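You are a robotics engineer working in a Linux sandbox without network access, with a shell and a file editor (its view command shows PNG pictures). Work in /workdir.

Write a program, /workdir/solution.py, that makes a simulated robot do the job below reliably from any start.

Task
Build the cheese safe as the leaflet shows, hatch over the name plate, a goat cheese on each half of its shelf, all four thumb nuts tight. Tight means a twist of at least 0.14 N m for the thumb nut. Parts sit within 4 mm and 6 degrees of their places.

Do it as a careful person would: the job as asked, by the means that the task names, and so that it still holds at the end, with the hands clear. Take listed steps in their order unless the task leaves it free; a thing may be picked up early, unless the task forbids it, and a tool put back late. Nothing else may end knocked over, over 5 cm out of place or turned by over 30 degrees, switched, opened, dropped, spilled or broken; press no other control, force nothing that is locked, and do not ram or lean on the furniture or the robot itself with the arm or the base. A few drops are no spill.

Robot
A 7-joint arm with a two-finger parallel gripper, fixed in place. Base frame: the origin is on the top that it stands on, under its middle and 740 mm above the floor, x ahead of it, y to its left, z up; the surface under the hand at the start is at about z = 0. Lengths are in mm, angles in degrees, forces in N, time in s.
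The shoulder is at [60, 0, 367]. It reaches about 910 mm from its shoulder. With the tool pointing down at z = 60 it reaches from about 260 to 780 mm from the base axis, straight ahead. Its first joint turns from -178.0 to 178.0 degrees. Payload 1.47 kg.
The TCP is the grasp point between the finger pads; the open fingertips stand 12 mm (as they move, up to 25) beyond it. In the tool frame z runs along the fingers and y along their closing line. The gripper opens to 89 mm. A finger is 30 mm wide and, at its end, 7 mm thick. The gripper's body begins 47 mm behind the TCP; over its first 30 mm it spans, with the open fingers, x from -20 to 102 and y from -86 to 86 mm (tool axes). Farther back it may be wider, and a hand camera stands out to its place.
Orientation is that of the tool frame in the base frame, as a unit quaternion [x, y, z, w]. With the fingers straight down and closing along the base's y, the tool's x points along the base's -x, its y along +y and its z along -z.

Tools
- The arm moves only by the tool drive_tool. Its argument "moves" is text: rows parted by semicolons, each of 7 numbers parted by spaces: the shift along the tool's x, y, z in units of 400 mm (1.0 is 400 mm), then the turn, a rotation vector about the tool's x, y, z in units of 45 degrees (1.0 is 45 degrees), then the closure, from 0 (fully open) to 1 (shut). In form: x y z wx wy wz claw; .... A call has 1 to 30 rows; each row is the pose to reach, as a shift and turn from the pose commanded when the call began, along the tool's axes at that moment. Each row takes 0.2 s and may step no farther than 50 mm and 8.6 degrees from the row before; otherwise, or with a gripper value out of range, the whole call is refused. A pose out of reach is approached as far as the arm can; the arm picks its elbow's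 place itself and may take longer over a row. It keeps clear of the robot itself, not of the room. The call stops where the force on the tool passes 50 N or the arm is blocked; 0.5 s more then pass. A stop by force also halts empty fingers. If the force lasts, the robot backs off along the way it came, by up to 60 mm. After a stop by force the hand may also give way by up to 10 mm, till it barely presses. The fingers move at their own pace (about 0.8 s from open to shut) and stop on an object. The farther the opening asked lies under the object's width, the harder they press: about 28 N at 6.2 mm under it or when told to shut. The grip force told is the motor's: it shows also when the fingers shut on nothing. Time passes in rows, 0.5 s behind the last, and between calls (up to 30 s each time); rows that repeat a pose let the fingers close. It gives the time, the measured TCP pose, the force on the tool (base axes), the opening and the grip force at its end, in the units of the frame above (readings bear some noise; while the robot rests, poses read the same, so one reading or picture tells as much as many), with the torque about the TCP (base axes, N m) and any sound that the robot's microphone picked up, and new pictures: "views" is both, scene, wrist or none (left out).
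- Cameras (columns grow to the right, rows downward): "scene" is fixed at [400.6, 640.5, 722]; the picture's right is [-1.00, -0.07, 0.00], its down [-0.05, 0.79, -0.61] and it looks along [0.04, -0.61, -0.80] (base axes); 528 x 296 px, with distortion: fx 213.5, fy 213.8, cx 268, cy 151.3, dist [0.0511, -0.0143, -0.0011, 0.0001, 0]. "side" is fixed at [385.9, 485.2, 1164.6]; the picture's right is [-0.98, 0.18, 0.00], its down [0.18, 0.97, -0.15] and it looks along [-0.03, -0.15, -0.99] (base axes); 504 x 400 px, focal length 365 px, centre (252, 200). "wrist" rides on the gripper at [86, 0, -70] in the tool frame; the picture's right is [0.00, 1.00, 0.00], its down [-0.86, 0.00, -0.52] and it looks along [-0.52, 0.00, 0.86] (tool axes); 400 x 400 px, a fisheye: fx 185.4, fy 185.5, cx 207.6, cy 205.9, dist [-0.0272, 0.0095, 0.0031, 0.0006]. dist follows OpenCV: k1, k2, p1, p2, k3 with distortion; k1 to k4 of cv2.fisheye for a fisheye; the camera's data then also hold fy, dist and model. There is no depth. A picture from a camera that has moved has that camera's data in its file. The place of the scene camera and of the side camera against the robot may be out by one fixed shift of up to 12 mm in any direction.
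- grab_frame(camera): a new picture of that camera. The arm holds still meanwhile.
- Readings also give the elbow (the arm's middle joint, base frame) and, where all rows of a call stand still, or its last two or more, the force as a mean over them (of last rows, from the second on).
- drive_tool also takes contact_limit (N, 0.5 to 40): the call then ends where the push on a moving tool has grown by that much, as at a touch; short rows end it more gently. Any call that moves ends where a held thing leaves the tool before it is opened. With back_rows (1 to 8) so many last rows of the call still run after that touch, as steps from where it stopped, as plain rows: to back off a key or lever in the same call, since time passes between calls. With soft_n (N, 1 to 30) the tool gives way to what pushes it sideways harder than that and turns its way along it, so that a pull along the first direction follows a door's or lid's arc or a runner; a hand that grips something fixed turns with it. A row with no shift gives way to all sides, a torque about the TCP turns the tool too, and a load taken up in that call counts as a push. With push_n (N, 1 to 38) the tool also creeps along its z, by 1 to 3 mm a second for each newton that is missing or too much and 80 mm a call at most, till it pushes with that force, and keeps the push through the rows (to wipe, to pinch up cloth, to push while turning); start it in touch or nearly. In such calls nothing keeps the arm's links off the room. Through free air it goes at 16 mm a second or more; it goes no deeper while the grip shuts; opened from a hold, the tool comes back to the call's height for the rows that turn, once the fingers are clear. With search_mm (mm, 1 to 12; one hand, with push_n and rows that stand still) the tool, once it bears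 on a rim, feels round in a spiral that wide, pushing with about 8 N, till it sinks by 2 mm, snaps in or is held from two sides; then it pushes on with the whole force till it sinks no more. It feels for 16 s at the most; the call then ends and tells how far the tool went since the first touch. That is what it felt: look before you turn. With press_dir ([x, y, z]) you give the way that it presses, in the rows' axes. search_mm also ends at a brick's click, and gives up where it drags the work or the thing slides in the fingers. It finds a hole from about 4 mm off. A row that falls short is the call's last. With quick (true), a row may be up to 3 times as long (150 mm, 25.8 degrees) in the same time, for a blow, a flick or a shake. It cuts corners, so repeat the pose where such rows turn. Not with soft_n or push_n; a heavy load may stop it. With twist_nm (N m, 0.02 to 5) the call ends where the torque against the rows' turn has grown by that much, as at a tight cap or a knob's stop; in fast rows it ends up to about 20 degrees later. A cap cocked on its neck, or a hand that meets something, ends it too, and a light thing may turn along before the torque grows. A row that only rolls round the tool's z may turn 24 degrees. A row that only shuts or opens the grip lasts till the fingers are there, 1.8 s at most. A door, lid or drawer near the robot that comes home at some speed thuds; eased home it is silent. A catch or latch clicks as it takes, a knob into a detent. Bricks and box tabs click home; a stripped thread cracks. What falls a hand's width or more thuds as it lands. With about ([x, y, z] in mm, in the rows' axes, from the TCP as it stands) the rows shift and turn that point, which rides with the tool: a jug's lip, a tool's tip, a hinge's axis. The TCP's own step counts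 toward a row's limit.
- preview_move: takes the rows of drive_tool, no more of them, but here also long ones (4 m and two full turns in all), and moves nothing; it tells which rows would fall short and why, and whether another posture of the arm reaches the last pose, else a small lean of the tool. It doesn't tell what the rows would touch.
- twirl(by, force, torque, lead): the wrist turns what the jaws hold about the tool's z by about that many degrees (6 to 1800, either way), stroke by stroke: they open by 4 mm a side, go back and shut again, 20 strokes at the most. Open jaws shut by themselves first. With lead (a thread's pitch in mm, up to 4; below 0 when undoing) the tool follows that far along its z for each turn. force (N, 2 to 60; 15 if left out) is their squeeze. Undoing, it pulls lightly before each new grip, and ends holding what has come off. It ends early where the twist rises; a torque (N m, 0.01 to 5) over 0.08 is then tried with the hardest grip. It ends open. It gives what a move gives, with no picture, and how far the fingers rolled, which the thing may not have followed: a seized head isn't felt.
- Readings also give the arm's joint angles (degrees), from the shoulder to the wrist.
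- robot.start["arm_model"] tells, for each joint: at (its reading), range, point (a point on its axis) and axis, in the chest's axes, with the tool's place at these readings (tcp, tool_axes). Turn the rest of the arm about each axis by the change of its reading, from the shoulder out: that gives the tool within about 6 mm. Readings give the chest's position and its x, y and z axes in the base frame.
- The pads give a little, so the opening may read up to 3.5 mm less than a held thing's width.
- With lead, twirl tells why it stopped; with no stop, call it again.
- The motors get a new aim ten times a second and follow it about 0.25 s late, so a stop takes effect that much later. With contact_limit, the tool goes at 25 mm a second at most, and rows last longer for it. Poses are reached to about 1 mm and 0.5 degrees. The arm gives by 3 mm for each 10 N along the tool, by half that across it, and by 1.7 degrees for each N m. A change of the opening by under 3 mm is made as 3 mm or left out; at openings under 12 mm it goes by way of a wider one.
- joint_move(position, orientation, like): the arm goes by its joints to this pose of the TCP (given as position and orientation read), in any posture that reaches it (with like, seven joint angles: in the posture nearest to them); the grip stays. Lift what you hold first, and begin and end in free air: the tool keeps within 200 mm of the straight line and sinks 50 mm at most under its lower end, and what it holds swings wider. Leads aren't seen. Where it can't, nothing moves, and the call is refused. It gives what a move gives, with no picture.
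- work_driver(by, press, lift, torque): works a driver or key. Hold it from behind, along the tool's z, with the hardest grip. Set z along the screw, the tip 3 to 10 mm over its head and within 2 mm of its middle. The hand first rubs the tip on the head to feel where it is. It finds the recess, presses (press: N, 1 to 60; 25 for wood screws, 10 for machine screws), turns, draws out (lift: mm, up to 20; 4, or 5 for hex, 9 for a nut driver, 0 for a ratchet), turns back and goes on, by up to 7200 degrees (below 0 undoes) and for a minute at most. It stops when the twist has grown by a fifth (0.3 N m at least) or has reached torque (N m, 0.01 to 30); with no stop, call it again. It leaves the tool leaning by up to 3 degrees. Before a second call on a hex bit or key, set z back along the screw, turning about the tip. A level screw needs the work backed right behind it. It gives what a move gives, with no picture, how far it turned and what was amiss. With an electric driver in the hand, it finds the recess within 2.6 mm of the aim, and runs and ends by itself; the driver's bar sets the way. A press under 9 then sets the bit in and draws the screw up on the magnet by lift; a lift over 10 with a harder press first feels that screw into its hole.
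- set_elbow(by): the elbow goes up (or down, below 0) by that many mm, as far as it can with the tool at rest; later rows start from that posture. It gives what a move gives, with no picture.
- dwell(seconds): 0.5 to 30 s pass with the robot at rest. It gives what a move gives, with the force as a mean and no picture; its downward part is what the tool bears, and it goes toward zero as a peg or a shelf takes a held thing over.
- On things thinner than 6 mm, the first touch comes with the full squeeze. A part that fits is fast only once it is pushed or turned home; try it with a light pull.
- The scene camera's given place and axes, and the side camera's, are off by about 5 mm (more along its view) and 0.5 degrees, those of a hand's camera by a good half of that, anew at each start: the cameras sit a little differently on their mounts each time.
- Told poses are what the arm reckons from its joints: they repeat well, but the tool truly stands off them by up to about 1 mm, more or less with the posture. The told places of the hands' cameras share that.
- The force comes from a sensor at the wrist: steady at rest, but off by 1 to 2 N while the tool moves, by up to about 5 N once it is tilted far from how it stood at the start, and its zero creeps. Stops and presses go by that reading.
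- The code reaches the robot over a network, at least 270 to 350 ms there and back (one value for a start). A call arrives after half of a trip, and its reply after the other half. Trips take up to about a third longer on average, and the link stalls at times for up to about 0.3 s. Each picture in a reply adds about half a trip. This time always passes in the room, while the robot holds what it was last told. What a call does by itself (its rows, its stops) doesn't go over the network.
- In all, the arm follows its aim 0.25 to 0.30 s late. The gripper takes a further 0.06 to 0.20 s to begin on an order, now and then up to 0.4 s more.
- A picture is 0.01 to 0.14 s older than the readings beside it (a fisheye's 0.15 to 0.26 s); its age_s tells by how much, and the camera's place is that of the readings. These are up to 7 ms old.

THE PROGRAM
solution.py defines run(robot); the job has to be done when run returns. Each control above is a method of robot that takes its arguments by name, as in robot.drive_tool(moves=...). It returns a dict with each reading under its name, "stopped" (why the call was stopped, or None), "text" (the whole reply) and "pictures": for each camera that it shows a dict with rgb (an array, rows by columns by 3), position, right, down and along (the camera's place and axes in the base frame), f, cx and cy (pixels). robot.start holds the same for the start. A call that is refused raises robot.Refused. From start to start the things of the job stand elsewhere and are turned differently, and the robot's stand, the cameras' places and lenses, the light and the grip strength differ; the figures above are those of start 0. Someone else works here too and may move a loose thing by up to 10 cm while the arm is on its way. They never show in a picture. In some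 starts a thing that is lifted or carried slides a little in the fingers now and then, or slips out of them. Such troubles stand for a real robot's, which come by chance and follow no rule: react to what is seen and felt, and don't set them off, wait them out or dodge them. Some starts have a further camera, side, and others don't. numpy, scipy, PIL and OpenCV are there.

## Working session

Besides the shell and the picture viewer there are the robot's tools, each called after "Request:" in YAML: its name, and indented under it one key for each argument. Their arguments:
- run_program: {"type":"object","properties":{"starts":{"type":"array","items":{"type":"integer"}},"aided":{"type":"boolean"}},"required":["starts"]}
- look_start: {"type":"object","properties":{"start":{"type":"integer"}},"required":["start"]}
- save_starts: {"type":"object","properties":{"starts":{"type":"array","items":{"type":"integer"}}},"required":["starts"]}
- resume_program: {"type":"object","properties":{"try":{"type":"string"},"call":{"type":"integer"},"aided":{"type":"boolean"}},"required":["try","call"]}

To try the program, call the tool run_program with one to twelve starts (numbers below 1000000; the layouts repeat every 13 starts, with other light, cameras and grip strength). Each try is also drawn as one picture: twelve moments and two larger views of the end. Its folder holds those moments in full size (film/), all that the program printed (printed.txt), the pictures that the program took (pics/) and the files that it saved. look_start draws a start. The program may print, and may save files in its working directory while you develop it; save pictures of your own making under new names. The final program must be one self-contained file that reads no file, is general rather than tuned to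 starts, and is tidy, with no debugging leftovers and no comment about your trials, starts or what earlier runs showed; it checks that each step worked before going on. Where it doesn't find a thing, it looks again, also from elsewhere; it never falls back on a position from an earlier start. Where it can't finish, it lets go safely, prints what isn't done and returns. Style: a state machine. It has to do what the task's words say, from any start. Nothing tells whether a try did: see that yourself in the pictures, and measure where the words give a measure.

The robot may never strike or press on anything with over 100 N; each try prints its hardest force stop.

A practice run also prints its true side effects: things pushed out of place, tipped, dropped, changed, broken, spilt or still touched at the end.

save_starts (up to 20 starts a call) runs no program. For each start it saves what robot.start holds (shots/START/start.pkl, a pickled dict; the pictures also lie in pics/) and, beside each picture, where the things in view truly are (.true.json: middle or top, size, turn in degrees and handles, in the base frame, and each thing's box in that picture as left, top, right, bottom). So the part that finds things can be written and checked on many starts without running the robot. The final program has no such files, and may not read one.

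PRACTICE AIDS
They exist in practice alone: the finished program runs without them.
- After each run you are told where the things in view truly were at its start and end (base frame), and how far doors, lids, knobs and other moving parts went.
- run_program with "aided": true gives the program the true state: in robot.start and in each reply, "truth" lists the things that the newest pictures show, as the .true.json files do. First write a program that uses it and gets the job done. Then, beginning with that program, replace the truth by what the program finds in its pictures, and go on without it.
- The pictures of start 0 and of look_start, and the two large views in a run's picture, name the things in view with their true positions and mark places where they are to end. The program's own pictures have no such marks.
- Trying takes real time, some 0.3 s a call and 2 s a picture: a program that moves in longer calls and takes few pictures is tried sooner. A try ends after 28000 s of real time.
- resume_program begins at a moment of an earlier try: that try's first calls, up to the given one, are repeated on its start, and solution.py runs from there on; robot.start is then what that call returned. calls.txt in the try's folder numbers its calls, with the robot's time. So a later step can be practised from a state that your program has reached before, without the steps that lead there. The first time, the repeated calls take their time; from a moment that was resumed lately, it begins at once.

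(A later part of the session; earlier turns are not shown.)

```bash
cd /workdir; cat src/a_head.py src/c_parts.py; cat dev/t76.py
```

```text
"""Builds the cheese safe of the leaflet.

A state machine (class Builder) works through the leaflet's steps. Parts are found and measured by fitting edge
models to pictures of the wrist camera, moves are planned against those models, and joints are made by touch.
Lengths are in mm, angles in degrees, forces in N; a pose is a 4 x 4 matrix.
"""
import copy
import enum
import functools
import itertools
import math
from collections import Counter, namedtuple

import cv2
import numpy as np
from scipy import ndimage
from scipy.spatial import cKDTree
from scipy.spatial.transform import Rotation

X, Y, Z = np.eye(3)
LEVEL = np.eye(4)


class Trouble(Exception):
    """A step did not work as planned."""


# ---------------------------------------------------------------- poses

def unit(v):
    v = np.asarray(v, float)
    return v / np.maximum(np.linalg.norm(v, axis=-1, keepdims=True), 1e-12)


def pose(rot=None, at=(0, 0, 0)):
    T = LEVEL.copy()
    if rot is not None:
        T[:3, :3] = rot
    T[:3, 3] = at
    return T


def shift(x=0.0, y=0.0, z=0.0):
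    return pose(None, (x, y, z))


def turn(axis, degrees):
    return pose(Rotation.from_rotvec(np.asarray(axis, float) * math.radians(degrees)).as_matrix())


def flat(x, y, yaw, z=0.0):
    return shift(x, y, z) @ turn(Z, yaw)


def inverse(T):
    return np.linalg.inv(T)


def apply(T, points):
    return np.asarray(points, float) @ T[:3, :3].T + T[:3, 3]


def twist(v):
    """The pose for a shift v[:3] and a rotation vector v[3:] in radians."""
    return pose(Rotation.from_rotvec(v[3:]).as_matrix(), v[:3])


def untwist(T):
    return np.r_[T[:3, 3], Rotation.from_matrix(T[:3, :3]).as_rotvec()]


def apart(A, B):
    """Distance and angle between two poses."""
    v = untwist(inverse(A) @ B)
    return np.linalg.norm(v[:3]), math.degrees(np.linalg.norm(v[3:]))


def blend(A, B, share):
    return A @ twist(untwist(inverse(A) @ B) * share)


def bearing(v):
    return math.degrees(math.atan2(v[1], v[0]))


def angle(a, b):
    return math.degrees(math.acos(np.clip(unit(a) @ unit(b), -1, 1)))


def wrap(degrees, period=360.0):
    return (degrees + period / 2) % period - period / 2


def levelled(T):
    """The pose turned about its origin, the short way, until its z axis points straight up."""
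    axis = np.cross(T[:3, 2], Z)
    return pose(turn(unit(axis), angle(T[:3, 2], Z))[:3, :3] @ T[:3, :3], T[:3, 3])


def about(pivot, T):
    """The motion T, carried out about a pivot instead of the origin."""
    return shift(*pivot) @ T @ shift(*-np.asarray(pivot, float))


def downward(at, yaw, lean=0.0):
    """A tool pose with the fingers down, the camera on the side `yaw`, the fingertips swung to that side by `lean`."""
    return flat(at[0], at[1], yaw, at[2]) @ turn(X, 180) @ turn(Y, lean)


ROD_X, ROD_Y, ROD_TOP = 90.0, 62.0, 184.0
SOCKET_FLOOR, DECK = 20.0, 25.0
POST_HEIGHT, SCREEN_HEIGHT, HATCH_HEIGHT, SHELF_PLATE, ROOF_PLATE = 145.0, 66.0, 174.0, 8.0, 10.0
ROOF_TOP = SOCKET_FLOOR + POST_HEIGHT + ROOF_PLATE
NUT_HEIGHT, NUT_RADIUS, PITCH = 28.0, 9.5, 1.0
LONG, SHORT, THICK = 78.6, 50.6, 3.9
SLOT_FLOOR, RACK_TOP, TRAY_TOP = 6.0, 28.0, 20.0
RACK_SLOTS, TRAY_SOCKETS = np.arange(-120.0, 121, 40), (-96.0, -32.0, 32.0, 96.0)
CORNERS = ((-1, -1), (1, -1), (1, 1), (-1, 1))


def base_shape():
    s, half = Shape('base', 6), 15.8
    s.box(-114, 114, -86, 86, 4, SOCKET_FLOOR)
    s.box(half - ROD_X, ROD_X - half, -86, 86, 4, DECK)
    s.box(-114, 114, half - ROD_Y, ROD_Y - half, 4, DECK)
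    s.prism(rectangle(-114, 114, -86, 86), 4, DECK)
    for side in (1, -1):
        s.box(side * 114, side * (ROD_X + half), -86, 86, 4, DECK)
        s.box(-114, 114, side * 86, side * (ROD_Y + half), 4, DECK)
    for a, b in CORNERS:
        x, y = a * ROD_X, b * ROD_Y
        s.loop(rectangle(x - half, x + half, y - half, y + half), DECK)
        s.loop(rectangle(x - half, x + half, y - half, y + half), SOCKET_FLOOR)
        s.cylinder(x, y, 2.75, SOCKET_FLOOR, ROD_TOP)
        s.sides(x, y, 2.75, 40, 160, 12)
        s.sides(x, y, 2.75, 172, 182, 3)
    s.paint('slate', border(107, 79, DECK), border(126, 98, DECK))
    return s.finish()


def post_shape():
    """The grooves are in the faces toward +x and +y."""
    s, h, w, d = Shape('post', 4), 15.0, 4.6, 10.5
    s.box(-h, d, -h, d, 0, POST_HEIGHT)
    for corner in ((-h, h, -h, -w), (-h, -w, -h, h), (w, h, w, h)):
        s.box(*corner, 0, POST_HEIGHT)
    outline = [(-h, -h), (h, -h), (h, -w), (d, -w), (d, w), (h, w), (h, h), (w, h), (w, d), (-w, d), (-w, h), (-h, h)]
    for z in (0, POST_HEIGHT):
        s.loop(outline, z)
        s.ring(0, 0, 5.15, z, 12)
    for corner in outline:
        s.line((*corner, 0), (*corner, POST_HEIGHT), 10)
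    s.mirrors.append(about((0, 0, POST_HEIGHT / 2), turn(unit(X + Y), 180)))
    s.telling = np.abs(s.tangents[:, 2]) < 0.5
    return s.finish()


def panel_shape(name, half, height):
    s = Shape(name, 5)
    s.box(-half, half, -THICK, THICK, 0, height)
    for a, b in CORNERS:
        s.line((a * half, b * THICK, 0), (a * half, b * THICK, height))
        s.line((-half, a * THICK, max(b, 0) * height), (half, a * THICK, max(b, 0) * height))
        s.line((a * half, -2.7, max(b, 0) * height), (a * half, 2.7, max(b, 0) * height), 1.3)
    s.mirrors.append(turn(Z, 180))
    return s.finish()


def shelf_shape():
    s, x, y, back, front = Shape('shelf', 6), 74.4, 46.4, 66.0, -57.0
    s.box(-94, 94, -y, y, 0, SHELF_PLATE)
    s.box(-x, x, front, back, 0, SHELF_PLATE)
    s.prism([(-x, front), (x, front), (x, -y), (94, -y), (94, y), (x, y), (x, back), (-x, back), (-x, y), (-94, y),
             (-94, -y), (-x, -y)], 0, SHELF_PLATE)
    s.box(-5.6, 5.6, -40, 40, 0, 33)
    s.prism(rectangle(-5.6, 5.6, -40, 40), SHELF_PLATE, 33)
    return s.finish()


def roof_shape():
    s, x, y, ear, notch = Shape('roof', 6), 109.3, 81.2, 80.4, -57.0
    s.box(-x, x, notch, y, 0, ROOF_PLATE)
    for side in (1, -1):
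        s.box(side * ear, side * x, -y, y, 0, ROOF_PLATE)
    for a, b in CORNERS:
        s.ring(a * ROD_X, b * ROD_Y, 3.6, ROOF_PLATE, 10)
    s.prism([(-x, -y), (-ear, -y), (-ear, notch), (ear, notch), (ear, -y), (x, -y), (x, y), (-x, y)], 0, ROOF_PLATE)
    s.box(-38.5, 38.5, -6.6, 6.6, 31.5, 43)
    s.prism(rectangle(-38.5, 38.5, -6.6, 6.6), 31.5, 43)
    s.paint('green', border(100, 50, ROOF_PLATE))
    return s.finish()


def nut_shape():
    s, neck, rim = Shape('nut', 2.5, 'brassy'), 11.5, NUT_HEIGHT - 1
    for radius, z0, z1 in ((7.8, 0, neck + 1), (NUT_RADIUS, neck, rim), (NUT_RADIUS - 1, neck, NUT_HEIGHT)):
        s.cylinder(0, 0, radius, z0, z1)
    s.sides(0, 0, 7.8, 0, neck)
    s.sides(0, 0, NUT_RADIUS, neck, rim)
    for radius, z in ((7.8, 0), (NUT_RADIUS, neck), (NUT_RADIUS, rim), (NUT_RADIUS - 1, NUT_HEIGHT)):
        s.ring(0, 0, radius, z, 16)
    s.mirrors = [turn(Z, a) for a in range(0, 360, 30)]
    return s.finish()


def cheese_shape():
    s = Shape('cheese', 4, 'pale')
    s.cylinder(0, 0, 25, 5, 25)
    s.cylinder(0, 0, 21, 0, 30)
    s.sides(0, 0, 25, 5, 25)
    for radius, z in ((21, 30), (25, 25), (25, 5)):
        s.ring(0, 0, radius, z, 28)
    s.mirrors = [turn(Z, a) for a in range(0, 360, 30)]
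    return s.finish()


def block_shape(name, x, y, height, step=8, colour='wood'):
    s = Shape(name, step)
    s.paint(colour, border(x - 8, y - 8, height))
    s.box(-x, x, -y, y, 0, height)
    s.prism(rectangle(-x, x, -y, y), 0, height)
    return s.finish()


def tray_shape():
    s, half = Shape('tray', 5), 15.7
    s.box(-122, 122, -27, 27, 0, SLOT_FLOOR)
    s.prism(rectangle(-122, 122, -27, 27), 0, TRAY_TOP)
    for side in (1, -1):
        s.box(-122, 122, side * half, side * 27, 0, TRAY_TOP)
    for x in TRAY_SOCKETS:
        s.loop(rectangle(x - half, x + half, -half, half), TRAY_TOP)
    walls = [-122] + [x + side * half for x in TRAY_SOCKETS for side in (-1, 1)] + [122]
    for x0, x1 in zip(walls[::2], walls[1::2]):
        s.box(x0, x1, -27, 27, 0, TRAY_TOP)
    return s.finish()


def rack_shape(filled):
    """The block whose slots hold the panels across its x axis, with or without their top edges."""
    s = block_shape('rack', 138, 92, RACK_TOP)
    for x, panel in zip(RACK_SLOTS, RACKED if filled else ()):
        s.loop(rectangle(x - THICK, x + THICK, panel.low[0], panel.high[0]), SLOT_FLOOR + panel.high[2], 8)
    return s


def leaflet_shape():
    """A card that faces -y, with the prop behind it; it stands as LEANING_BACK has it."""
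    s, x, top = Shape('leaflet', 15), 211.0, 302.0
    s.box(-x, x, 0.5, 6, 0, top)
    s.box(-170, 170, 6, 170, 0, 200)
    corners = [(-x, 0, 0), (x, 0, 0), (x, 0, top), (-x, 0, top)]
    for a, b in zip(corners, corners[1:] + corners[:1]):
        s.line(a, b)
    s.paint('paper', [(u, 0, z) for z in (12, 150, 290) for u in np.linspace(12 - x, x - 12, 7)],
            [(u, 0, z) for z in (12, 150, 290) for u in (-x - 15, x + 15)]
            + [(u, y, z) for y, z in ((-18, -16), (0, 330)) for u in (-150, 0, 150)])
    return s.finish()


BASE, POST, SHELF, ROOF, NUT, CHEESE = base_shape(), post_shape(), shelf_shape(), roof_shape(), nut_shape(), cheese_shape()
LONG_SCREEN, SHORT_SCREEN = panel_shape('long screen', LONG, SCREEN_HEIGHT), panel_shape('short screen', SHORT, SCREEN_HEIGHT)
HATCH = panel_shape('hatch', LONG, HATCH_HEIGHT)
RACKED = [SHORT_SCREEN] * 4 + [LONG_SCREEN] * 2 + [HATCH]
PLAIN_POST = block_shape('post', 15, 15, POST_HEIGHT, 5)
TRAY, BOARD, LEAFLET = tray_shape(), block_shape('board', 75, 31, 8, colour='board'), leaflet_shape()
RACK, FULL_RACK = rack_shape(False), rack_shape(True)
LEANING_BACK = shift(z=5.4) @ turn(X, -30)


# dataset of post sightings: (run, call, kind, pose, views, others)
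exec(open('/workdir/dev/common.py').read())
def groove_marks(post, views, others):
    """For each side of a post, how plainly the views show a groove in it (above 0) or none (below 0)."""
    across = np.r_[-9.5, -8.3, np.linspace(-4.6, 4.6, 9), 8.3, 9.5]
    marks = np.zeros(4)
    for side, view in itertools.product(range(4), views):
        T = post.pose @ turn(Z, 90 * side)
        eye = apply(inverse(T), view.eye)
        strips = [([(12.9, z)], normal, 1) for z, normal in ((0, -Z), (POST_HEIGHT, Z))]
        strips += [([(15, z + i) for i in range(0, 25, 4)], X, WS) for z in range(10, 120, 25)]
        for rows, normal, trust in strips:
            points = np.array([[(x, y, z) for y in across] for x, z in rows], float)
            ray = eye - points.mean((0, 1))
            world = apply(T, points.reshape(-1, 3))
            pixels, facing = view.project(world), unit(ray) @ normal
            if facing > 0.25 and view.shows(pixels).all() and view.open_to(world, others).all():
                shade = np.log(view.sample(pixels).sum(1) + 20).reshape(len(rows), -1).mean(0)
                plain = np.interp(across, (-9, 9), (shade[:2].mean(), shade[-2:].mean()))
                contrast = np.abs(shade - plain)[2:-2].max() - 0.5 * abs(plain[0] - plain[-1])
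                RAW.append((side < 2, normal is X, contrast, facing, np.linalg.norm(ray)))
                marks[side] += trust * min(1, (170 / np.linalg.norm(ray)) ** 2) * np.clip(contrast / C0 - 1, -1, 1)
    return marks
RAW=[];WS=0.3;C0=0.05
def dataset():
    for run in sorted(glob.glob('/workdir/runs/02[3-5]_*')):
        name=run.split('/')[-1]
        fs=sorted(glob.glob(run+'/st/*.pkl'),key=lambda f:(int(os.path.basename(f).split('_')[0]),os.path.getmtime(f)))
        tr=open(run+'/trace.txt').read()
        import re
        calls=[int(c) for c in re.findall(r'\[(\d+)\] plan post',tr)];placed=[int(c) for c in re.findall(r'\[(\d+)\] placed post',tr)]
        for c in calls:
            f=run+'/st/%d_GRASP.pkl'%c
            if os.path.exists(f):
                b=load_state(f)[0];yield name,c,'up' if upright(b.thing) else 'lying',b.thing,b.views,b.room.besides(b.thing)
        for c in placed:
            f=run+'/st/%d_CHOOSE.pkl'%c
            if os.path.exists(f):
                b=load_state(f)[0];yield name,c,'placed',b.thing,[pic(name,c,b.arm.mount)],b.room.besides(b.thing)
if __name__=='__main__' and sys.argv[0].endswith('t76.py'):
    R=[]
    for name,c,kind,th,V,O in dataset():
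        m=groove_marks(th,V,O);s=m+np.roll(m,-1);R.append((s[0]-s[1:].max(),name,c,kind,m.round(1)))
    pickle.dump(RAW,open('/tmp/raw.pkl','wb'))
    R.sort(key=lambda r:r[0]);print(len(R))
    for k in ('up','lying','placed'):
        Q=[r for r in R if r[3]==k];print(k,len(Q),np.percentile([r[0] for r in Q],[5,25,50]).round(1))
        for r in Q[:8]: print('  ',round(r[0],2),*r[1:])
    A=np.array(RAW,float)
    for g in (1,0):
        for sd in (0,1): print('groove' if g else 'plain','side' if sd else 'end',np.percentile(A[(A[:,0]==g)&(A[:,1]==sd),2],[2,10,25,50,75,90,98]).round(3))
```

```bash
cd /workdir; cat src/e_find.py; cat dev/hook.py dev/common.py; cat dev/dry.py
```

```text
# ---------------------------------------------------------------- finding things

class Maps:
    """Maps of level planes: the edges and colours on which the views agree there, in a square round `centre`."""

    def __init__(self, views, centre, half, step):
        self.views, self.step, self.size = views, step, 8 * math.ceil(half / step / 4)
        self.origin = np.asarray(centre[:2], float) - (self.size - 1) / 2 * step
        self.edges, self.colours = functools.cache(self._edges), functools.cache(self._colours)

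    def _fused(self, z, images, feature=lambda plane: plane):
        coarse = (np.arange(self.size // 8) * 8 + 3.5) * self.step
        points = np.stack(np.broadcast_arrays(self.origin[0] + coarse, self.origin[1] + coarse[:, None], z), -1)
        fused, total = 0, 0.02
        for view, image in zip(self.views, images):
            pixels = cv2.resize(view.project(points).astype(np.float32), (self.size,) * 2)
            nearness = (300 / np.linalg.norm(points - view.eye, axis=-1)) ** 4 * (view.eye[2] > z + 30)
            weight = cv2.resize(nearness.astype(np.float32), (self.size,) * 2)
            weight *= cv2.remap(view.usable.view(np.uint8), pixels, None, cv2.INTER_NEAREST)
            fused, total = fused + weight * feature(cv2.remap(image, pixels, None, cv2.INTER_LINEAR)), total + weight
        return fused / total

    def _edges(self, z):
        """The edges at the height z as a complex map with doubled angles, split into its two parts."""
        def slope(plane):
            plane = cv2.GaussianBlur(plane, (0, 0), 0.8)
            across = cv2.Sobel(plane, -1, 1, 0) + 1j * cv2.Sobel(plane, -1, 0, 1)
            return across / np.hypot(np.abs(across), np.float32(0.2))
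        edge = self._fused(z, (np.log(view.rgb[..., 0] + view.rgb[..., 1] + 40) for view in self.views), slope) ** 2
        return [cv2.GaussianBlur(np.ascontiguousarray(part), (0, 0), 0.8) for part in (edge.real, edge.imag)]

    def _colours(self, colour, z):
        return self._fused(z, (view.likeness(colour) for view in self.views))

    def colour_at(self, colour, z, points):
        cells = ((np.asarray(points)[..., :2] - self.origin) / self.step).reshape(-1, 2)
        return ndimage.map_coordinates(self.colours(colour, z), cells.T[::-1], order=1).reshape(np.shape(points)[:-1])

    def paint_score(self, thing):
        """How much more of a thing's colour there is on it than beside it."""
        shape = thing.shape
        return sum(sign * np.mean([self.colour_at(shape.colour, round(point[2], -1), point) for point in apply(thing.pose, points)])
                   for points, sign in ((shape.painted, 1), (shape.unpainted, -1)) if len(points))

    def _terms(self, shape, rest, heights):
        """The shape as a sum of shifted maps: for each its place, a key for the map, a weight and the edge's normal."""
        terms = []
        for point, tangent, span in zip(apply(rest, shape.points), shape.tangents @ rest[:3, :3].T, shape.spans):
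            z = min(heights, key=lambda height: abs(height - point[2]))
            if abs(z - point[2]) < 4 and abs(tangent[2]) < 0.3:
                terms.append([complex(*point[:2]), z, span, complex(-tangent[1], tangent[0])])
        length = sum(term[2] for term in terms)
        for term in terms:
            term[2] /= length
        for points, sign in ((shape.painted, 1), (shape.unpainted, -1)):
            terms += [[complex(x, y), round(z), 0.6 * sign / len(points), None] for x, y, z in apply(rest, points)]
        return terms

    def peaks(self, shape, rest, heights, count, period=360.0):
        """The likeliest poses `flat(x, y, yaw) @ rest` of a shape, going by its colour and its edges at these heights."""
        terms, n = self._terms(shape, rest, heights), self.size
        radius = max(abs(term[0]) for term in terms)
        pad = int(radius / self.step) + 2
        padded = functools.cache(lambda z, plain: [np.pad(part, pad) for part in
                                                   ([self.colours(shape.colour, z)] if plain else self.edges(z))])
        best, best_yaw = np.full((n, n), -1, np.float32), np.zeros((n, n), np.float32)
        for yaw in np.linspace(0, period, math.ceil(math.radians(period) * max(radius, 25) / (2.5 * self.step)), endpoint=False):
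            spin, score = np.exp(1j * math.radians(yaw)), np.zeros((n, n), np.float32)
            for spot, z, weight, normal in terms:
                row, column = pad + round((spot * spin).imag / self.step), pad + round((spot * spin).real / self.step)
                doubled = 1 if normal is None else (normal * spin) ** 2
                for part, factor in zip(padded(z, normal is None), (doubled.real, doubled.imag)):
                    cv2.scaleAdd(part[row:row + n, column:column + n], factor * weight, score, score)
            best_yaw[score > best] = yaw
            best = np.maximum(best, score)
        rows, columns = np.nonzero(best == cv2.dilate(best, np.ones((2 * int(12 / self.step) + 1,) * 2, np.uint8)))
        order = np.argsort(-best[rows, columns])[:count]
        return [(float(best[r, c]), Thing(shape, flat(*(self.origin + np.array([c, r]) * self.step), best_yaw[r, c]) @ rest))
                for r, c in zip(rows[order], columns[order])]


def nearest_views(views, point, count):
    """The views that show the point from nearest."""
    showing = [view for view in views if view.shows(view.project(point))]
    return sorted(showing, key=lambda view: np.linalg.norm(view.eye - point))[:count]


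def lying(shape, height, tilt=90.0):
    """The pose of a thing on its side, its z axis along x, its middle at that height over the origin."""
    return shift(z=height) @ turn(Y, tilt) @ shift(*-shape.middle)


def upright(thing):
    return abs(thing.pose[2, 2]) > 0.8


def spot_shape(colour, inside, outside, z):
    s = Shape('spot', 1)
    s.paint(colour, oval(inside, inside, z, 6), oval(outside, outside, z))
    return s


def post_top_shape():
    """The bright end of a post round its dark bore."""
    s = block_shape('post top', 15, 15, POST_HEIGHT, 5)
    s.paint('bright', oval(9, 9, POST_HEIGHT), np.vstack([oval(0, 0, POST_HEIGHT), oval(27, 27, POST_HEIGHT, 6)]))
    return s


# for each kind of thing: what to search with, how that rests, the heights of its edges, its period in yaw, and how the thing rests
SEARCHES = {
    BASE: [(BASE, LEVEL, [DECK], 180, LEVEL)],
    ROOF: [(ROOF, LEVEL, [10, 43], 360, LEVEL)],
    SHELF: [(SHELF, LEVEL, [8, 33], 360, LEVEL)],
    RACK: [(FULL_RACK, LEVEL, [RACK_TOP, 72, 180], 360, LEVEL)],
    TRAY: [(TRAY, LEVEL, [TRAY_TOP], 180, LEVEL)],
    BOARD: [(BOARD, LEVEL, [8], 180, LEVEL)],
    LEAFLET: [(LEAFLET, LEANING_BACK, [5, 267], 360, LEVEL)],
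    POST: [(post_top_shape(), shift(z=z), [POST_HEIGHT + z], 90, LEVEL) for z in (0, SLOT_FLOOR)]
    + [(PLAIN_POST, lying(POST, 15), [30], 180, LEVEL), (PLAIN_POST, lying(POST, 32, 82), [38, 47, 56], 360, LEVEL)],
    CHEESE: [(spot_shape('cheese', 14, 38, 30), LEVEL, [], 1, shift(z=4))],
    NUT: [(spot_shape('brass', 4, 24, 12), LEVEL, [], 1, lying(NUT, NUT_RADIUS))],
}


def variants(thing):
    """The poses that a coarse search cannot tell from the thing's."""
    shape, T = thing.shape, thing.pose
    if shape is POST:
        return [T @ turn(Z, a) for a in range(0, 360, 90)]
    if shape in (ROOF, SHELF):
        return [T, T @ turn(Z, 180)]
    if shape is NUT:
        x, y, z = thing.middle
        z -= NUT_HEIGHT / 2 if upright(thing) else NUT_RADIUS
        ground = flat(x, y, 0, z if z > 5 else 0)
        return ([ground @ turn(Z, yaw) @ lying(NUT, NUT_RADIUS) for yaw in range(0, 360, 30)]
                + [ground @ lying(NUT, NUT_HEIGHT / 2, tilt) for tilt in (0, 180)])
    return [T]


def settle(thing, views, others, reaches=(4, 3, 2, 1.5)):
    """Fits a thing that rests on the table or on something low, with the play that this leaves it."""
    shape = thing.shape
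    if shape is CHEESE:
        return fit(thing, views, others, reaches, ((20, 20, 4), (10, 10, 0.01)))
    if shape in (POST, NUT) and not upright(thing):
        play = ((15, 15, 4), (2, 5, 20)) if shape is POST else ((15, 15, 0.5), (0.01, 1, 20))
        return fit(thing, views, others, reaches, play, pose(turn(Z, bearing(thing.pose[:3, 2]))[:3, :3], thing.middle))
    return fit(thing, views, others, reaches, ((15, 15, 0.5), (0.1, 0.1, 0.01)) if shape is NUT else ((20, 20, 2), (0.4, 0.4, 20)))


def rested(thing, others):
    """The thing, raised if it is over the cheese board."""
    over = any(other.shape is BOARD and other.distance(thing.middle * (1, 1, 0)) < 0.1 for other in others)
    return Thing(thing.shape, shift(z=BOARD.high[2] - thing.skin[:, 2].min()) @ thing.pose) if over else thing


def collide(thing, other):
    return other.distance(thing.middle) < 0 or thing.gap(other) < -7.5


def search(shape, maps, others, count):
    """The likeliest things of a kind that the maps show where nothing else is, each with its score."""
    def plausible(thing):
        return ((shape is LEAFLET or math.dist(thing.middle[:2], SHOULDER[:2]) < REACH)
                and (not len(shape.unpainted) or maps.paint_score(thing) > 0.06) and not any(collide(thing, other) for other in others))

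    found = []
    for pattern, rest, heights, period, final in SEARCHES[shape]:
        guesses = ((score, rested(Thing(shape, peak.pose @ final), others)) for score, peak in maps.peaks(pattern, rest, heights, 400, period))
        found += itertools.islice((guess for guess in guesses if plausible(guess[1])), count)
    return sorted(found, key=lambda pair: -pair[0])




# ================= development hook (not part of the final program)
import pickle, os, time, sys, json
np.set_printoptions(precision=2, suppress=True, linewidth=200)
SHAPES = {k: v for k, v in list(globals().items()) if isinstance(v, Shape)}
DEV = dict(calls=0, clock=0, folder=os.getcwd(), t0=time.process_time(), log=[], pics={}, truth={})
def vp(T):
    v = untwist(T); return np.r_[v[:3], np.degrees(v[3:])].round(2)
def fmt(a):
    if isinstance(a, (list, tuple, np.ndarray)): return '(' + ' '.join(fmt(x) for x in a) + ')'
    return '%g' % round(float(a), 2) if isinstance(a, (float, np.floating)) else str(a)
def note(*a): print('  [%d]' % DEV['calls'], *map(fmt, a))
class Proxy:
    def __init__(s, robot): s.r, s.start, s.Refused = robot, robot.start, robot.Refused
    def __getattr__(s, name):
        def call(**kw):
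            DEV['calls'] += 1
            try: d = getattr(s.r, name)(**kw)
            except s.r.Refused as e:
                DEV['log'].append((DEV['calls'], name, kw, str(e))); raise
            DEV['clock'] = d.get('clock', DEV['clock'])
            for c in d.get('pictures', {}).values(): c['call'] = DEV['calls']
            DEV['log'].append((DEV['calls'], name, kw, {k: v for k, v in d.items() if k != 'pictures'}))
            t = d.get('text', '')
            for line in t.split('\n'):
                if 'sound' in line.lower(): note('!!', line[:100])
            if d.get('stopped'): note('stopped', name, d['stopped'][:110])
            return d
        return call
_view_init = View.__init__
def _init(self, picture, opening, mount):
    _view_init(self, picture, opening, mount); self.source = picture.get('source') or (RUN_TAG, picture.get('call'))
    DEV['pics'][self.source[1]] = opening
View.__init__ = _init
@functools.cache
def picture_index(tag):
    import glob
    folder = os.path.dirname(glob.glob('/workdir/runs/*/tag_' + tag)[0])
    calls = [c for c, name, kw, d in pickle.load(open(folder + '/log.pkl', 'rb'))[0] if name == 'grab_frame']
    files = sorted(glob.glob(folder + '/pics/*_wrist.png'), key=lambda f: int(os.path.basename(f).split('_')[0]))
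    return dict(zip(calls, files[-len(calls):]))
def find_picture(source):
    f = picture_index(source[0])[source[1]]
    c = json.load(open(f[:-3] + 'json')); c['rgb'] = cv2.imread(f)[:, :, ::-1]; c['source'] = source; return c
class Saver(pickle.Pickler):
    def persistent_id(s, o):
        if isinstance(o, Shape): return next((('shape', k) for k, v in SHAPES.items() if v is o), None)
        if isinstance(o, View): return ('view', o.source, o.opening)
        if isinstance(o, Maps): return ('maps', [(v.source, v.opening) for v in o.views], o.origin + (o.size - 1) / 2 * o.step, o.size * o.step / 2 - 0.01, o.step)
        if isinstance(o, Proxy): return ('robot',)
        if isinstance(o, type) and o.__name__ in globals(): return ('class', o.__name__)
        if o is s.mount: return ('mount',)
class Loader(pickle.Unpickler):
    def persistent_load(s, i):
        def view(source, opening):
            if source not in s.cache: s.cache[source] = View(find_picture(source), opening, s.mount)
            return s.cache[source]
        if i[0] == 'shape': return SHAPES[i[1]]
        if i[0] == 'class': return globals()[i[1]]
        if i[0] == 'view': return view(*i[1:])
        if i[0] == 'maps': return Maps([view(*v) for v in i[1]], *i[2:])
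        return s.robot if i[0] == 'robot' else s.mount
def save_state(b, state, path):
    with open(path, 'wb') as f:
        pickle.dump((b.arm.mount, state.name, DEV['calls']), f); s = Saver(f); s.mount = b.arm.mount; s.dump(b)
def load_state(path, robot=None):
    with open(path, 'rb') as f:
        mount, state, DEV['calls'] = pickle.load(f); s = Loader(f); s.mount, s.robot, s.cache = mount, robot, {}
        return s.load(), State[state]
def checkpoint(b, state):
    if not RUN_TAG: return
    print('%s call %d t %.0f cpu %.0f' % (state.name, DEV['calls'], DEV['clock'], time.process_time() - DEV['t0']), flush=True)
    os.makedirs('st', exist_ok=True); save_state(b, state, 'st/%d_%s.pkl' % (DEV['calls'], state.name))
    if STOP(b, state): raise SystemExit
RUN_TAG, RESUME = None, {}
def STOP(b, state): return False
def run(robot):
    global RUN_TAG
    import glob, io, contextlib, traceback
    robot = Proxy(robot)
    out = open('trace.txt', 'w', buffering=1)
    RUN_TAG = 'x%d_%d' % (time.time_ns(), os.getpid())
    open('tag_' + RUN_TAG, 'w').close()
    with contextlib.redirect_stdout(out):
        try:
            if 'arm_model' in robot.start and not RESUME: Builder(robot).run()
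            else:
                path = RESUME['path'] if 'path' in RESUME else min(RESUME['paths'], key=lambda p: np.linalg.norm(load_state(p)[0].arm.posture - robot.start['joint angles']))
                b, state = load_state(path, robot); b.run(State[RESUME['state']] if 'state' in RESUME else state)
        except SystemExit: pass
        except Exception: traceback.print_exc(file=out)
    pickle.dump((DEV['log'], DEV['pics']), open('log.pkl', 'wb')); out.close()
    L = open('trace.txt').read().split('\n')
    import resource
    print('\n'.join([l[:110] for l in L[:-3] if l[:1].islower()][-4:] + [l[:110] for l in L[-3:]]), resource.getrusage(0).ru_maxrss // 1000, 'MB')
def skipping():
    _choose = Builder.choose
    def choose(s):
        st = _choose(s)
        if st is State.RETIRE and s.open_jobs:
            for j in s.open_jobs: j.part = True; print('skipped', j.name)
            return State.CHOOSE
        return st
    Builder.choose = choose
def only(*keep):
    global leaflet_steps
    _steps = leaflet_steps
    leaflet_steps = lambda: [s for i, s in enumerate(_steps()) if i in keep]
import sys,pickle,glob,json,time; sys.path.insert(0,'/workdir/dev')
from mont import mont
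import os
for f in sorted(glob.glob('/workdir/src/*.py'))+['/workdir/dev/viz.py','/workdir/dev/hook.py']: exec(compile(open(f).read(),f,'exec'))
np.set_printoptions(precision=2,suppress=True,linewidth=160)
def survey(n):
    f=glob.glob(f'/workdir/runs/00[67]_start{n}/log.pkl')[0]; L=[l for l in pickle.load(open(f,'rb')) if l['name'][0]=='s']
    mount=np.eye(4); T={}
    for l in L:
        for t in l['truth']: T[(t['name'],tuple(t['centre']))]=t
    return [View(l['cam'],l['opening'],mount) for l in L],list(T.values())
def state(run,call):
    fs=sorted(glob.glob('/workdir/runs/%s/st/*.pkl'%run),key=lambda f:(int(os.path.basename(f).split('_')[0]),os.path.getmtime(f)))
    return load_state([f for f in fs if int(os.path.basename(f).split('_')[0])<=call][-1])[0]
def pic(run,call,mount):
    tag=glob.glob('/workdir/runs/%s/tag_*'%run)[0].split('tag_')[1];op=pickle.load(open('/workdir/runs/%s/log.pkl'%run,'rb'))[1]
    call=min(picture_index(tag),key=lambda k:abs(k-call));return View(find_picture((tag,call)),op[call],mount)

def why(pl,g,place,K,O=None):
    O=O or Obstacles(K);tool=place@g.tool;th=Thing(g.shape,place)
    if tool[2,2]>.1: return 'up'
    def blame(T,op):
        if lowest(T,op)<LEAST_ROOM: return 'table'
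        return min(K+[STAND],key=lambda k:hand_at(T,op).distance(k.skin).min()).shape.name[:5]
    if O.hand_room(tool,g.opening)<LEAST_ROOM: return blame(tool,g.opening)
    if hand_at(tool,g.opening).distance(th.skin).min()<1.5: return 'self'
    backs=[[shift(*d*BACK_OFF*i/3)@tool for i in range(4)] for d in (-tool[:3,2],Z)]
    backs=[b for b in backs if all(O.hand_room(T,g.opening)>LEAST_ROOM and hand_at(T,g.opening).distance(th.skin).min()>1.5 for T in b)]
    if not backs: return 'back'
    lift=pl._lift(tool,g,O)
    if not lift: return 'lift'
    P=pl.arm.postures(tool)
    if not P: return 'ik'
    o='arm'
    for q in P:
        if O.arm_room(pl.arm.balls(q)[0][0],tool,g.opening)<ARM_ROOM: continue
        if not pl.leave(q,lift,O,g.width,g): o='loaded';continue
        if not any(pl.leave(q,b,O,g.opening,left=th) for b in backs): o='empty';continue
        return 'ok'
    return o
def plan_view(K,c,half=260,px=520,extra=()):
    im=np.full((px,px,3),255,np.uint8);s=px/2/half
    P=np.vstack([k.skin for k in K+[STAND]]);P=P[np.argsort(P[:,2])]
    col=cv2.applyColorMap(np.clip(P[:,2]*1.3,0,255).astype(np.uint8)[:,None],cv2.COLORMAP_JET)[:,0,::-1]
    def uv(p): return (int((p[0]-c[0])*s+px/2),int(px/2-(p[1]-c[1])*s))
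    for p,k in zip(P,col): cv2.circle(im,uv(p),1,k.tolist(),-1)
    for E in extra:
        for p in E: cv2.circle(im,uv(p),1,(0,0,0),-1)
    return im
def first(run,name,k=0):
    fs=sorted(glob.glob('/workdir/runs/%s/st/*_%s.pkl'%(run,name)),key=lambda f:int(os.path.basename(f).split('_')[0]))
    return load_state(fs[k])[0]
# dry run of the planning: perfect vision, perfect joints
exec(open('/workdir/dev/common.py').read())
class FakeView:
    def __init__(s,T): s.tool=T; s.eye=apply(T,CAMERA[:3,3])
LOG=[]
def note(*a):
    if a[0]=='plan': LOG.append(a); os.environ.get('V') and print(*map(fmt,a),round(B.obstacles(B.thing).hand_room(B.plan.put.loaded.tools[0],B.plan.put.grasp.opening),1))
    if a[0]=='shun': print(*map(fmt,a))
    if a[0]=='centre': LOG.append((0,'cent',1,'cost %d'%a[1]))
def _attempt(s,*targets,step=25,**o):
    for T in targets:
        n=int(apart(s.tool,T)[0]/20+apart(s.tool,T)[1]/5)+1;A=s.tool
        for i in range(n):
            q,ok=s.kinematics.solve(blend(A,T,(i+1)/n),s.posture,15,False)
            if apart(s.kinematics.chain(q)[0][0],blend(A,T,(i+1)/n))[0]>2: s.stopped=None;return False
            s.posture=q[0];s.tool=blend(A,T,(i+1)/n)
    return True
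def _swing(s,P): s.posture=np.array(P[-1]);s.tool=s.kinematics.chain(s.posture)[0][0];s.stopped=None;return True
def _grip(s,o): s.asked=o;s.opening=max(o,B.plan.pick.grasp.width if B.plan and o<B.plan.pick.grasp.width else 0);s.squeeze=3 if s.opening>o else 0
Arm.attempt,Arm.swing,Arm.grip,Arm.look=_attempt,_swing,_grip,lambda s:FakeView(s.tool)
fit=settle=support=lambda *a,**k:0.8
Room.refind=Room.in_place=lambda *a:True
Builder.measure_load=lambda s,v:Thing(s.thing.shape,v.tool@s.held)
Builder.tighten=lambda s:State.RELEASE
gauge_panel=lambda f,*a:f.held
Builder.grip_gently=lambda s:s.arm.grip(0)
def start_nut(f,a,b): LOG.append((0,'roll',1,'cost %d'%(a+b)));f.go(LEVEL);return True
def seat(f,shape,goal): f.go(LEVEL);return True
class Wood:
    def __init__(s,o,st,m): s.origin,s.step,s.m=o,st,m.astype(np.float32)
    def colours(s,*a): return s.m
    colour_at=Maps.colour_at
def world(n):
    global B
    B=load_state('/workdir/dev/w/%d_s.pkl'%n)[0];B.room.maps=Wood(*pickle.load(open('/workdir/dev/w/%d.pkl'%n,'rb')));B.steps=leaflet_steps();B.arm.kinematics.shunned=[];B.planner=Planner(B.planner.arm);B.room.covers=[Thing(t.shape,t.pose) for t in B.room.things if t.shape in (ROOF,SHELF)];return B
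def dry(n,seed=0,flip=False):
    b=world(n);rng=np.random.default_rng(seed);LOG.clear();t0=time.process_time()
    if flip: b.room.one(BASE).pose=b.room.one(BASE).pose@turn(Z,180)
    for t in b.room.all(NUT) if seed else (): t.pose=about(t.middle,turn(Z,rng.uniform(0,360)))@t.pose
    def checkpoint(b,st):
        if st in (State.RETIRE,State.SURVEY): raise SystemExit
    globals()['checkpoint']=checkpoint
    try: b.run(State.CHOOSE)
    except SystemExit: pass
    print(n,'cpu %.0f'%(time.process_time()-t0),' '.join(('%s'%a[1].split()[0][:4] if a[2] else '>'+a[1][:4])+a[3][5:] for a in LOG),'LEFT',[j.name for j in b.open_jobs],flush=True)
    if b.open_jobs:
        m,b.room.maps,b.views=b.room.maps,None,[];save_state(b,State.CHOOSE,'/workdir/dev/w/%d_f.pkl'%n);b.room.maps=m
def failed(n):
    global B
    B=load_state('/workdir/dev/w/%d_f.pkl'%n)[0];B.room.maps=Wood(*pickle.load(open('/workdir/dev/w/%d.pkl'%n,'rb')));return B
if __name__=='__main__' and sys.argv[0].endswith('dry.py'):
    for a in sys.argv[1:]: dry(*map(int,a.split(',')))
```

```bash
cd /workdir; cat dev/lg.py; python dev/lg.py 025_start67 1370 1379 | cut -c1-230; grep -n -B6 -A8 "release: the arm" runs/025_start67/trace.txt | cut -c1-150; python dev/lg.py 025_start77 1039 1046 | cut -c1-230
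```

```text
import sys,pickle,numpy as np
from scipy.spatial.transform import Rotation as R
L=pickle.load(open('/workdir/runs/%s/log.pkl'%sys.argv[1],'rb'))[0];a,b=int(sys.argv[2]),int(sys.argv[3]);k=int(sys.argv[4]) if len(sys.argv)>4 else 1
z=None
for c,n,kw,d in L:
    if a<=c<=b and isinstance(d,dict) and 'position' in d:
        r=R.from_quat(d['orientation']);w=np.r_[d['force'],d['wrist_torque']]
        if z is None: z=w;p0=np.array(d['position']);r0=r;x=r.apply([1,0,0]);yaw=R.from_euler('z',-np.arctan2(x[1],x[0]));print('at',p0,w)
        f=lambda v,m='%.1f':' '.join(m%x for x in v)
        if (c-a)%k==0: print(c,n[0]+str(kw.get('moves','').count(';')+1),f(yaw.apply(d['position']-p0)),'|',f(yaw.apply((r*r0.inv()).as_rotvec(degrees=True))),'|F',f(yaw.apply((w-z)[:3])),'M',f(yaw.apply((w-z)[3:]),'%.2f'),d['opening'],(d['stopped'] or '')[:30])
at [350.5 392.5  69. ] [-0.3   0.1  -3.1  -0.22  0.14  0.02]
1370 d1 0.0 0.0 0.0 | 0.0 0.0 0.0 |F 0.0 0.0 0.0 M 0.00 0.00 0.00 8.1 
1371 d1 0.1 -0.2 -1.0 | 0.0 0.0 0.0 |F 0.1 0.1 0.0 M 0.01 0.02 0.00 8.1 
1372 d1 0.1 0.1 -1.7 | 0.0 0.0 0.0 |F -0.1 0.3 1.2 M -0.02 -0.01 0.03 8.1 
1373 d1 0.2 0.1 -1.7 | 0.0 0.0 0.0 |F -0.8 0.1 3.2 M -0.01 0.06 0.01 8.1 
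1374 d1 0.9 0.1 -1.7 | 0.0 0.7 -0.0 |F -1.1 0.0 6.3 M -0.03 0.08 0.01 8.1 
1375 d1 0.9 0.1 -1.8 | -0.0 0.5 -0.0 |F -1.8 -0.5 10.3 M -0.02 0.11 -0.02 8.1 
1376 d1 0.8 0.1 -1.8 | 0.0 0.4 -0.1 |F 0.3 -0.0 3.1 M -0.01 0.02 0.00 8.1 
1377 d1 -0.5 0.1 -2.9 | 0.0 0.7 -0.0 |F -0.3 0.1 0.1 M 0.00 0.03 0.00 20.0 
1378 d11 26.7 -1.6 175.1 | 0.1 0.6 -0.1 |F -0.1 0.1 0.2 M 0.01 0.04 0.00 20.0 
1379 d1 26.6 -1.6 175.0 | 0.1 0.6 -0.1 |F -0.1 0.1 0.2 M 0.02 0.06 -0.01 20.0 
374-GAUGE call 1315 t 2119 cpu 107
375-  [1342] gauge (0.16 0 1.08 0 -0.18 0)
376-INSERT call 1342 t 2150 cpu 107
377-  [1375] rest True 1.9 (1.6 1 10.2)
378-  [1375] seat True height 1.9 (1.05 -0.77 1.83 -0.61 -1.52 -0.2) (1.6 1 10.2)
379-RELEASE call 1376 t 2188 cpu 107
380:release: the arm fell short
381-RECOVER call 1378 t 2193 cpu 107
382-CHOOSE call 1381 t 2197 cpu 107
383-LOCATE call 1381 t 2197 cpu 107
384-  [1390] refind rack 0.86 (325.2 311.1 14) (0.5 0.1)
385-  [1390] plan long screen upper back screen cost 0.3 (0 0 71 0 180 0) (384 -63 98)
386-GRASP call 1390 t 2211 cpu 107
387-  [1394] last look 0.91 (0.1 0.1)
388-  [1397] grip 8.1 22.2 (0.3 -0.1 0.3 -0.01 0.01 -0.01)
at [372.1 404.7  69.6] [-0.9  -1.2   1.6   0.03  0.03 -0.02]
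1039 d1 0.0 0.0 0.0 | 0.0 0.0 0.0 |F 0.0 0.0 0.0 M 0.00 0.00 0.00 8.2 
1040 d1 -0.1 0.1 0.1 | 0.0 0.0 0.0 |F -0.4 0.2 -0.3 M -0.01 -0.00 0.00 8.2 
1041 d1 0.5 0.6 -1.3 | -0.1 0.3 0.1 |F -0.5 -0.4 1.1 M -0.04 -0.13 0.01 8.2 
1042 d1 0.8 0.4 -1.3 | 0.1 0.1 0.0 |F -2.4 0.3 4.7 M -0.02 -0.02 0.03 8.2 
1043 d1 0.3 0.4 -1.3 | -0.1 0.2 0.1 |F -0.4 0.8 -0.9 M 0.02 -0.18 -0.03 8.2 
1044 d1 0.3 0.2 -1.3 | -0.1 0.2 -0.0 |F 0.3 0.2 -1.7 M -0.03 -0.12 0.01 19.9 
1045 d10 -7.3 0.6 177.8 | -0.1 0.2 -0.0 |F 0.2 0.5 -1.7 M -0.06 -0.15 0.05 19.9 
1046 d1 -7.2 0.0 178.1 | -0.1 0.2 -0.0 |F 0.1 0.2 -1.9 M -0.03 -0.14 0.02 19.9 
```

```bash
cd /workdir; for r in 69 72 75; do grep -n -B16 -A3 "does not get tight" runs/025_start$r/trace.txt | cut -c1-130; echo; done
```

```text
385-THREAD call 1368 t 2226 cpu 137
386-  [1372] pull 3.7 0
387-  [1401] nut at True 4.84 (1.46 1.18 2.91) (0 0) (-0.02 0.1) 320 10
388-  [1411] pull 1.9 -3.31
389-TIGHTEN call 1413 t 2298 cpu 137
390-  [1414] twirl 1080 (38.9 24.2 -14.1 105.8 8.2 51.3 158.5) (-0.1 0.2 -0.1 -0.03 -0.02 0) 2.04
391-  [1416] stopped twirl the twist at the wrist rose to the torque asked for
392-  [1416] twirl 748 (13.8 24.8 14.2 105.5 -7.3 51.6 -13.8) (-0.1 0 -0.3 0 -0.02 0.01) 2.55
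393-  [1418] twist 18.9 (-0.2 -0.1 -0.1 0.05 -0.05 0.08)
394-  [1419] twist 18.9 (-0.3 0 -0.2 -0.12 -0.12 0.01)
395-  [1420] twist 18.9 (-0.5 0.1 -0.3 -0.2 -0.23 0.13)
396-  [1421] twist 18.9 (-0.5 -0.2 0.1 0.08 -0.07 0.12)
397-  [1422] twist 18.9 (-0.7 0 -0.1 -0.18 -0.25 0.17)
398-  [1423] twist 18.9 (-0.5 0.2 -0.1 -0.19 -0.17 0.16)
399-  [1424] twist 18.9 (-0.7 0 0.1 0.05 -0.08 0.07)
400-  [1425] twist 19.1 (-0.3 0.5 -0.1 -0.19 -0.18 0.17)
401:tighten: the nut does not get tight
402-RECOVER call 1425 t 2447 cpu 138
403-  [1427] stopped drive_tool stopped in row 5: the force on the tool changed by as much as was asked; the commanded pose now li
404-RELEASE call 1427 t 2450 cpu 138

515-THREAD call 1746 t 3206 cpu 172
516-  [1750] pull 3.7 -0.1
517-  [1777] nut at True 6.23 (1.85 1.01 2.79) (0 0) (0.49 0.3) 310 20
518-  [1786] pull 1 -1.57
519-TIGHTEN call 1788 t 3272 cpu 172
520-  [1789] twirl 1070 (-6.8 3.1 -14.2 134.6 1.2 42.9 153.9) (0 -0.6 0.5 0.07 -0.01 0.01) 2.35
521-  [1791] stopped twirl the twist at the wrist rose to the torque asked for
522-  [1791] twirl 748 (-12.4 3.8 -8.4 134.4 0.3 42.7 -37.1) (0.1 -0.8 0.7 0.1 0.01 0.01) 3.69
523-  [1793] twist 18.9 (0.2 -0.1 -0.3 0.05 -0.09 0.12)
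524-  [1794] twist 18.9 (0 0 -0.1 0.06 -0.12 0.12)
525-  [1795] twist 18.9 (-0.1 -0.3 -0.1 0.12 -0.14 0.07)
526-  [1796] twist 18.9 (0.1 -0.2 -0.1 0 -0.04 -0.05)
527-  [1797] twist 18.9 (0.1 -0.3 -0.2 0.11 -0.13 0.1)
528-  [1798] twist 18.9 (0 -0.4 -0.1 0.06 -0.05 0.07)
529-  [1799] twist 18.9 (0.1 -0.2 -0.2 -0.04 0.01 0)
530-  [1800] twist 18.9 (0.1 -0.5 -0.3 -0.03 -0.02 0.11)
531:tighten: the nut does not get tight
532-RECOVER call 1800 t 3422 cpu 173
533-  [1802] stopped drive_tool stopped in row 4: the force on the tool changed by as much as was asked; the commanded pose now li
534-RELEASE call 1802 t 3425 cpu 173

465-THREAD call 1626 t 2889 cpu 176
466-  [1630] pull 3.7 -0.3
467-  [1657] nut at True 5.94 (-0.37 1.69 2.7) (0 0) (0.01 0.01) 105 225
468-  [1666] pull 1 -2.3
469-TIGHTEN call 1668 t 2947 cpu 176
470-  [1669] twirl 1080 (-3.5 -13.7 30.8 151.4 10.4 40.9 156.6) (-0.4 -0.1 0.4 0 -0.08 -0.04) 4.45
471-  [1671] stopped twirl the twist at the wrist rose to the torque asked for
472-  [1671] twirl 746 (19.5 -12.2 7 152.2 3 39.2 -27.5) (-0.7 -0.2 0.1 0.03 -0.13 -0.04) 2.34
473-  [1673] twist 18.7 (0 -0.3 -0.1 -0.17 -0.06 -0.13)
474-  [1674] twist 18.7 (-0.1 -0.3 0.1 -0.08 -0.02 0)
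475-  [1675] twist 18.7 (-0.1 -0.4 -0.1 -0.01 -0.02 -0.01)
476-  [1676] twist 18.7 (-0.3 -0.3 0.2 0.02 0.03 0.04)
477-  [1677] twist 18.7 (-0.3 -0.5 0.2 -0.09 -0.05 -0.08)
478-  [1678] twist 18.7 (-0.1 -0.2 -0.2 -0.1 -0.03 0.14)
479-  [1679] twist 18.7 (0 -0.5 -0.3 -0.24 -0.1 -0.06)
480-  [1680] twist 18.7 (-0.2 -0.3 -0.1 -0.25 -0.12 -0.02)
481:tighten: the nut does not get tight
482-RECOVER call 1680 t 3099 cpu 176
483-  [1682] stopped drive_tool stopped in row 5: the force on the tool changed by as much as was asked; the commanded pose now li
484-RELEASE call 1682 t 3102 cpu 176
```

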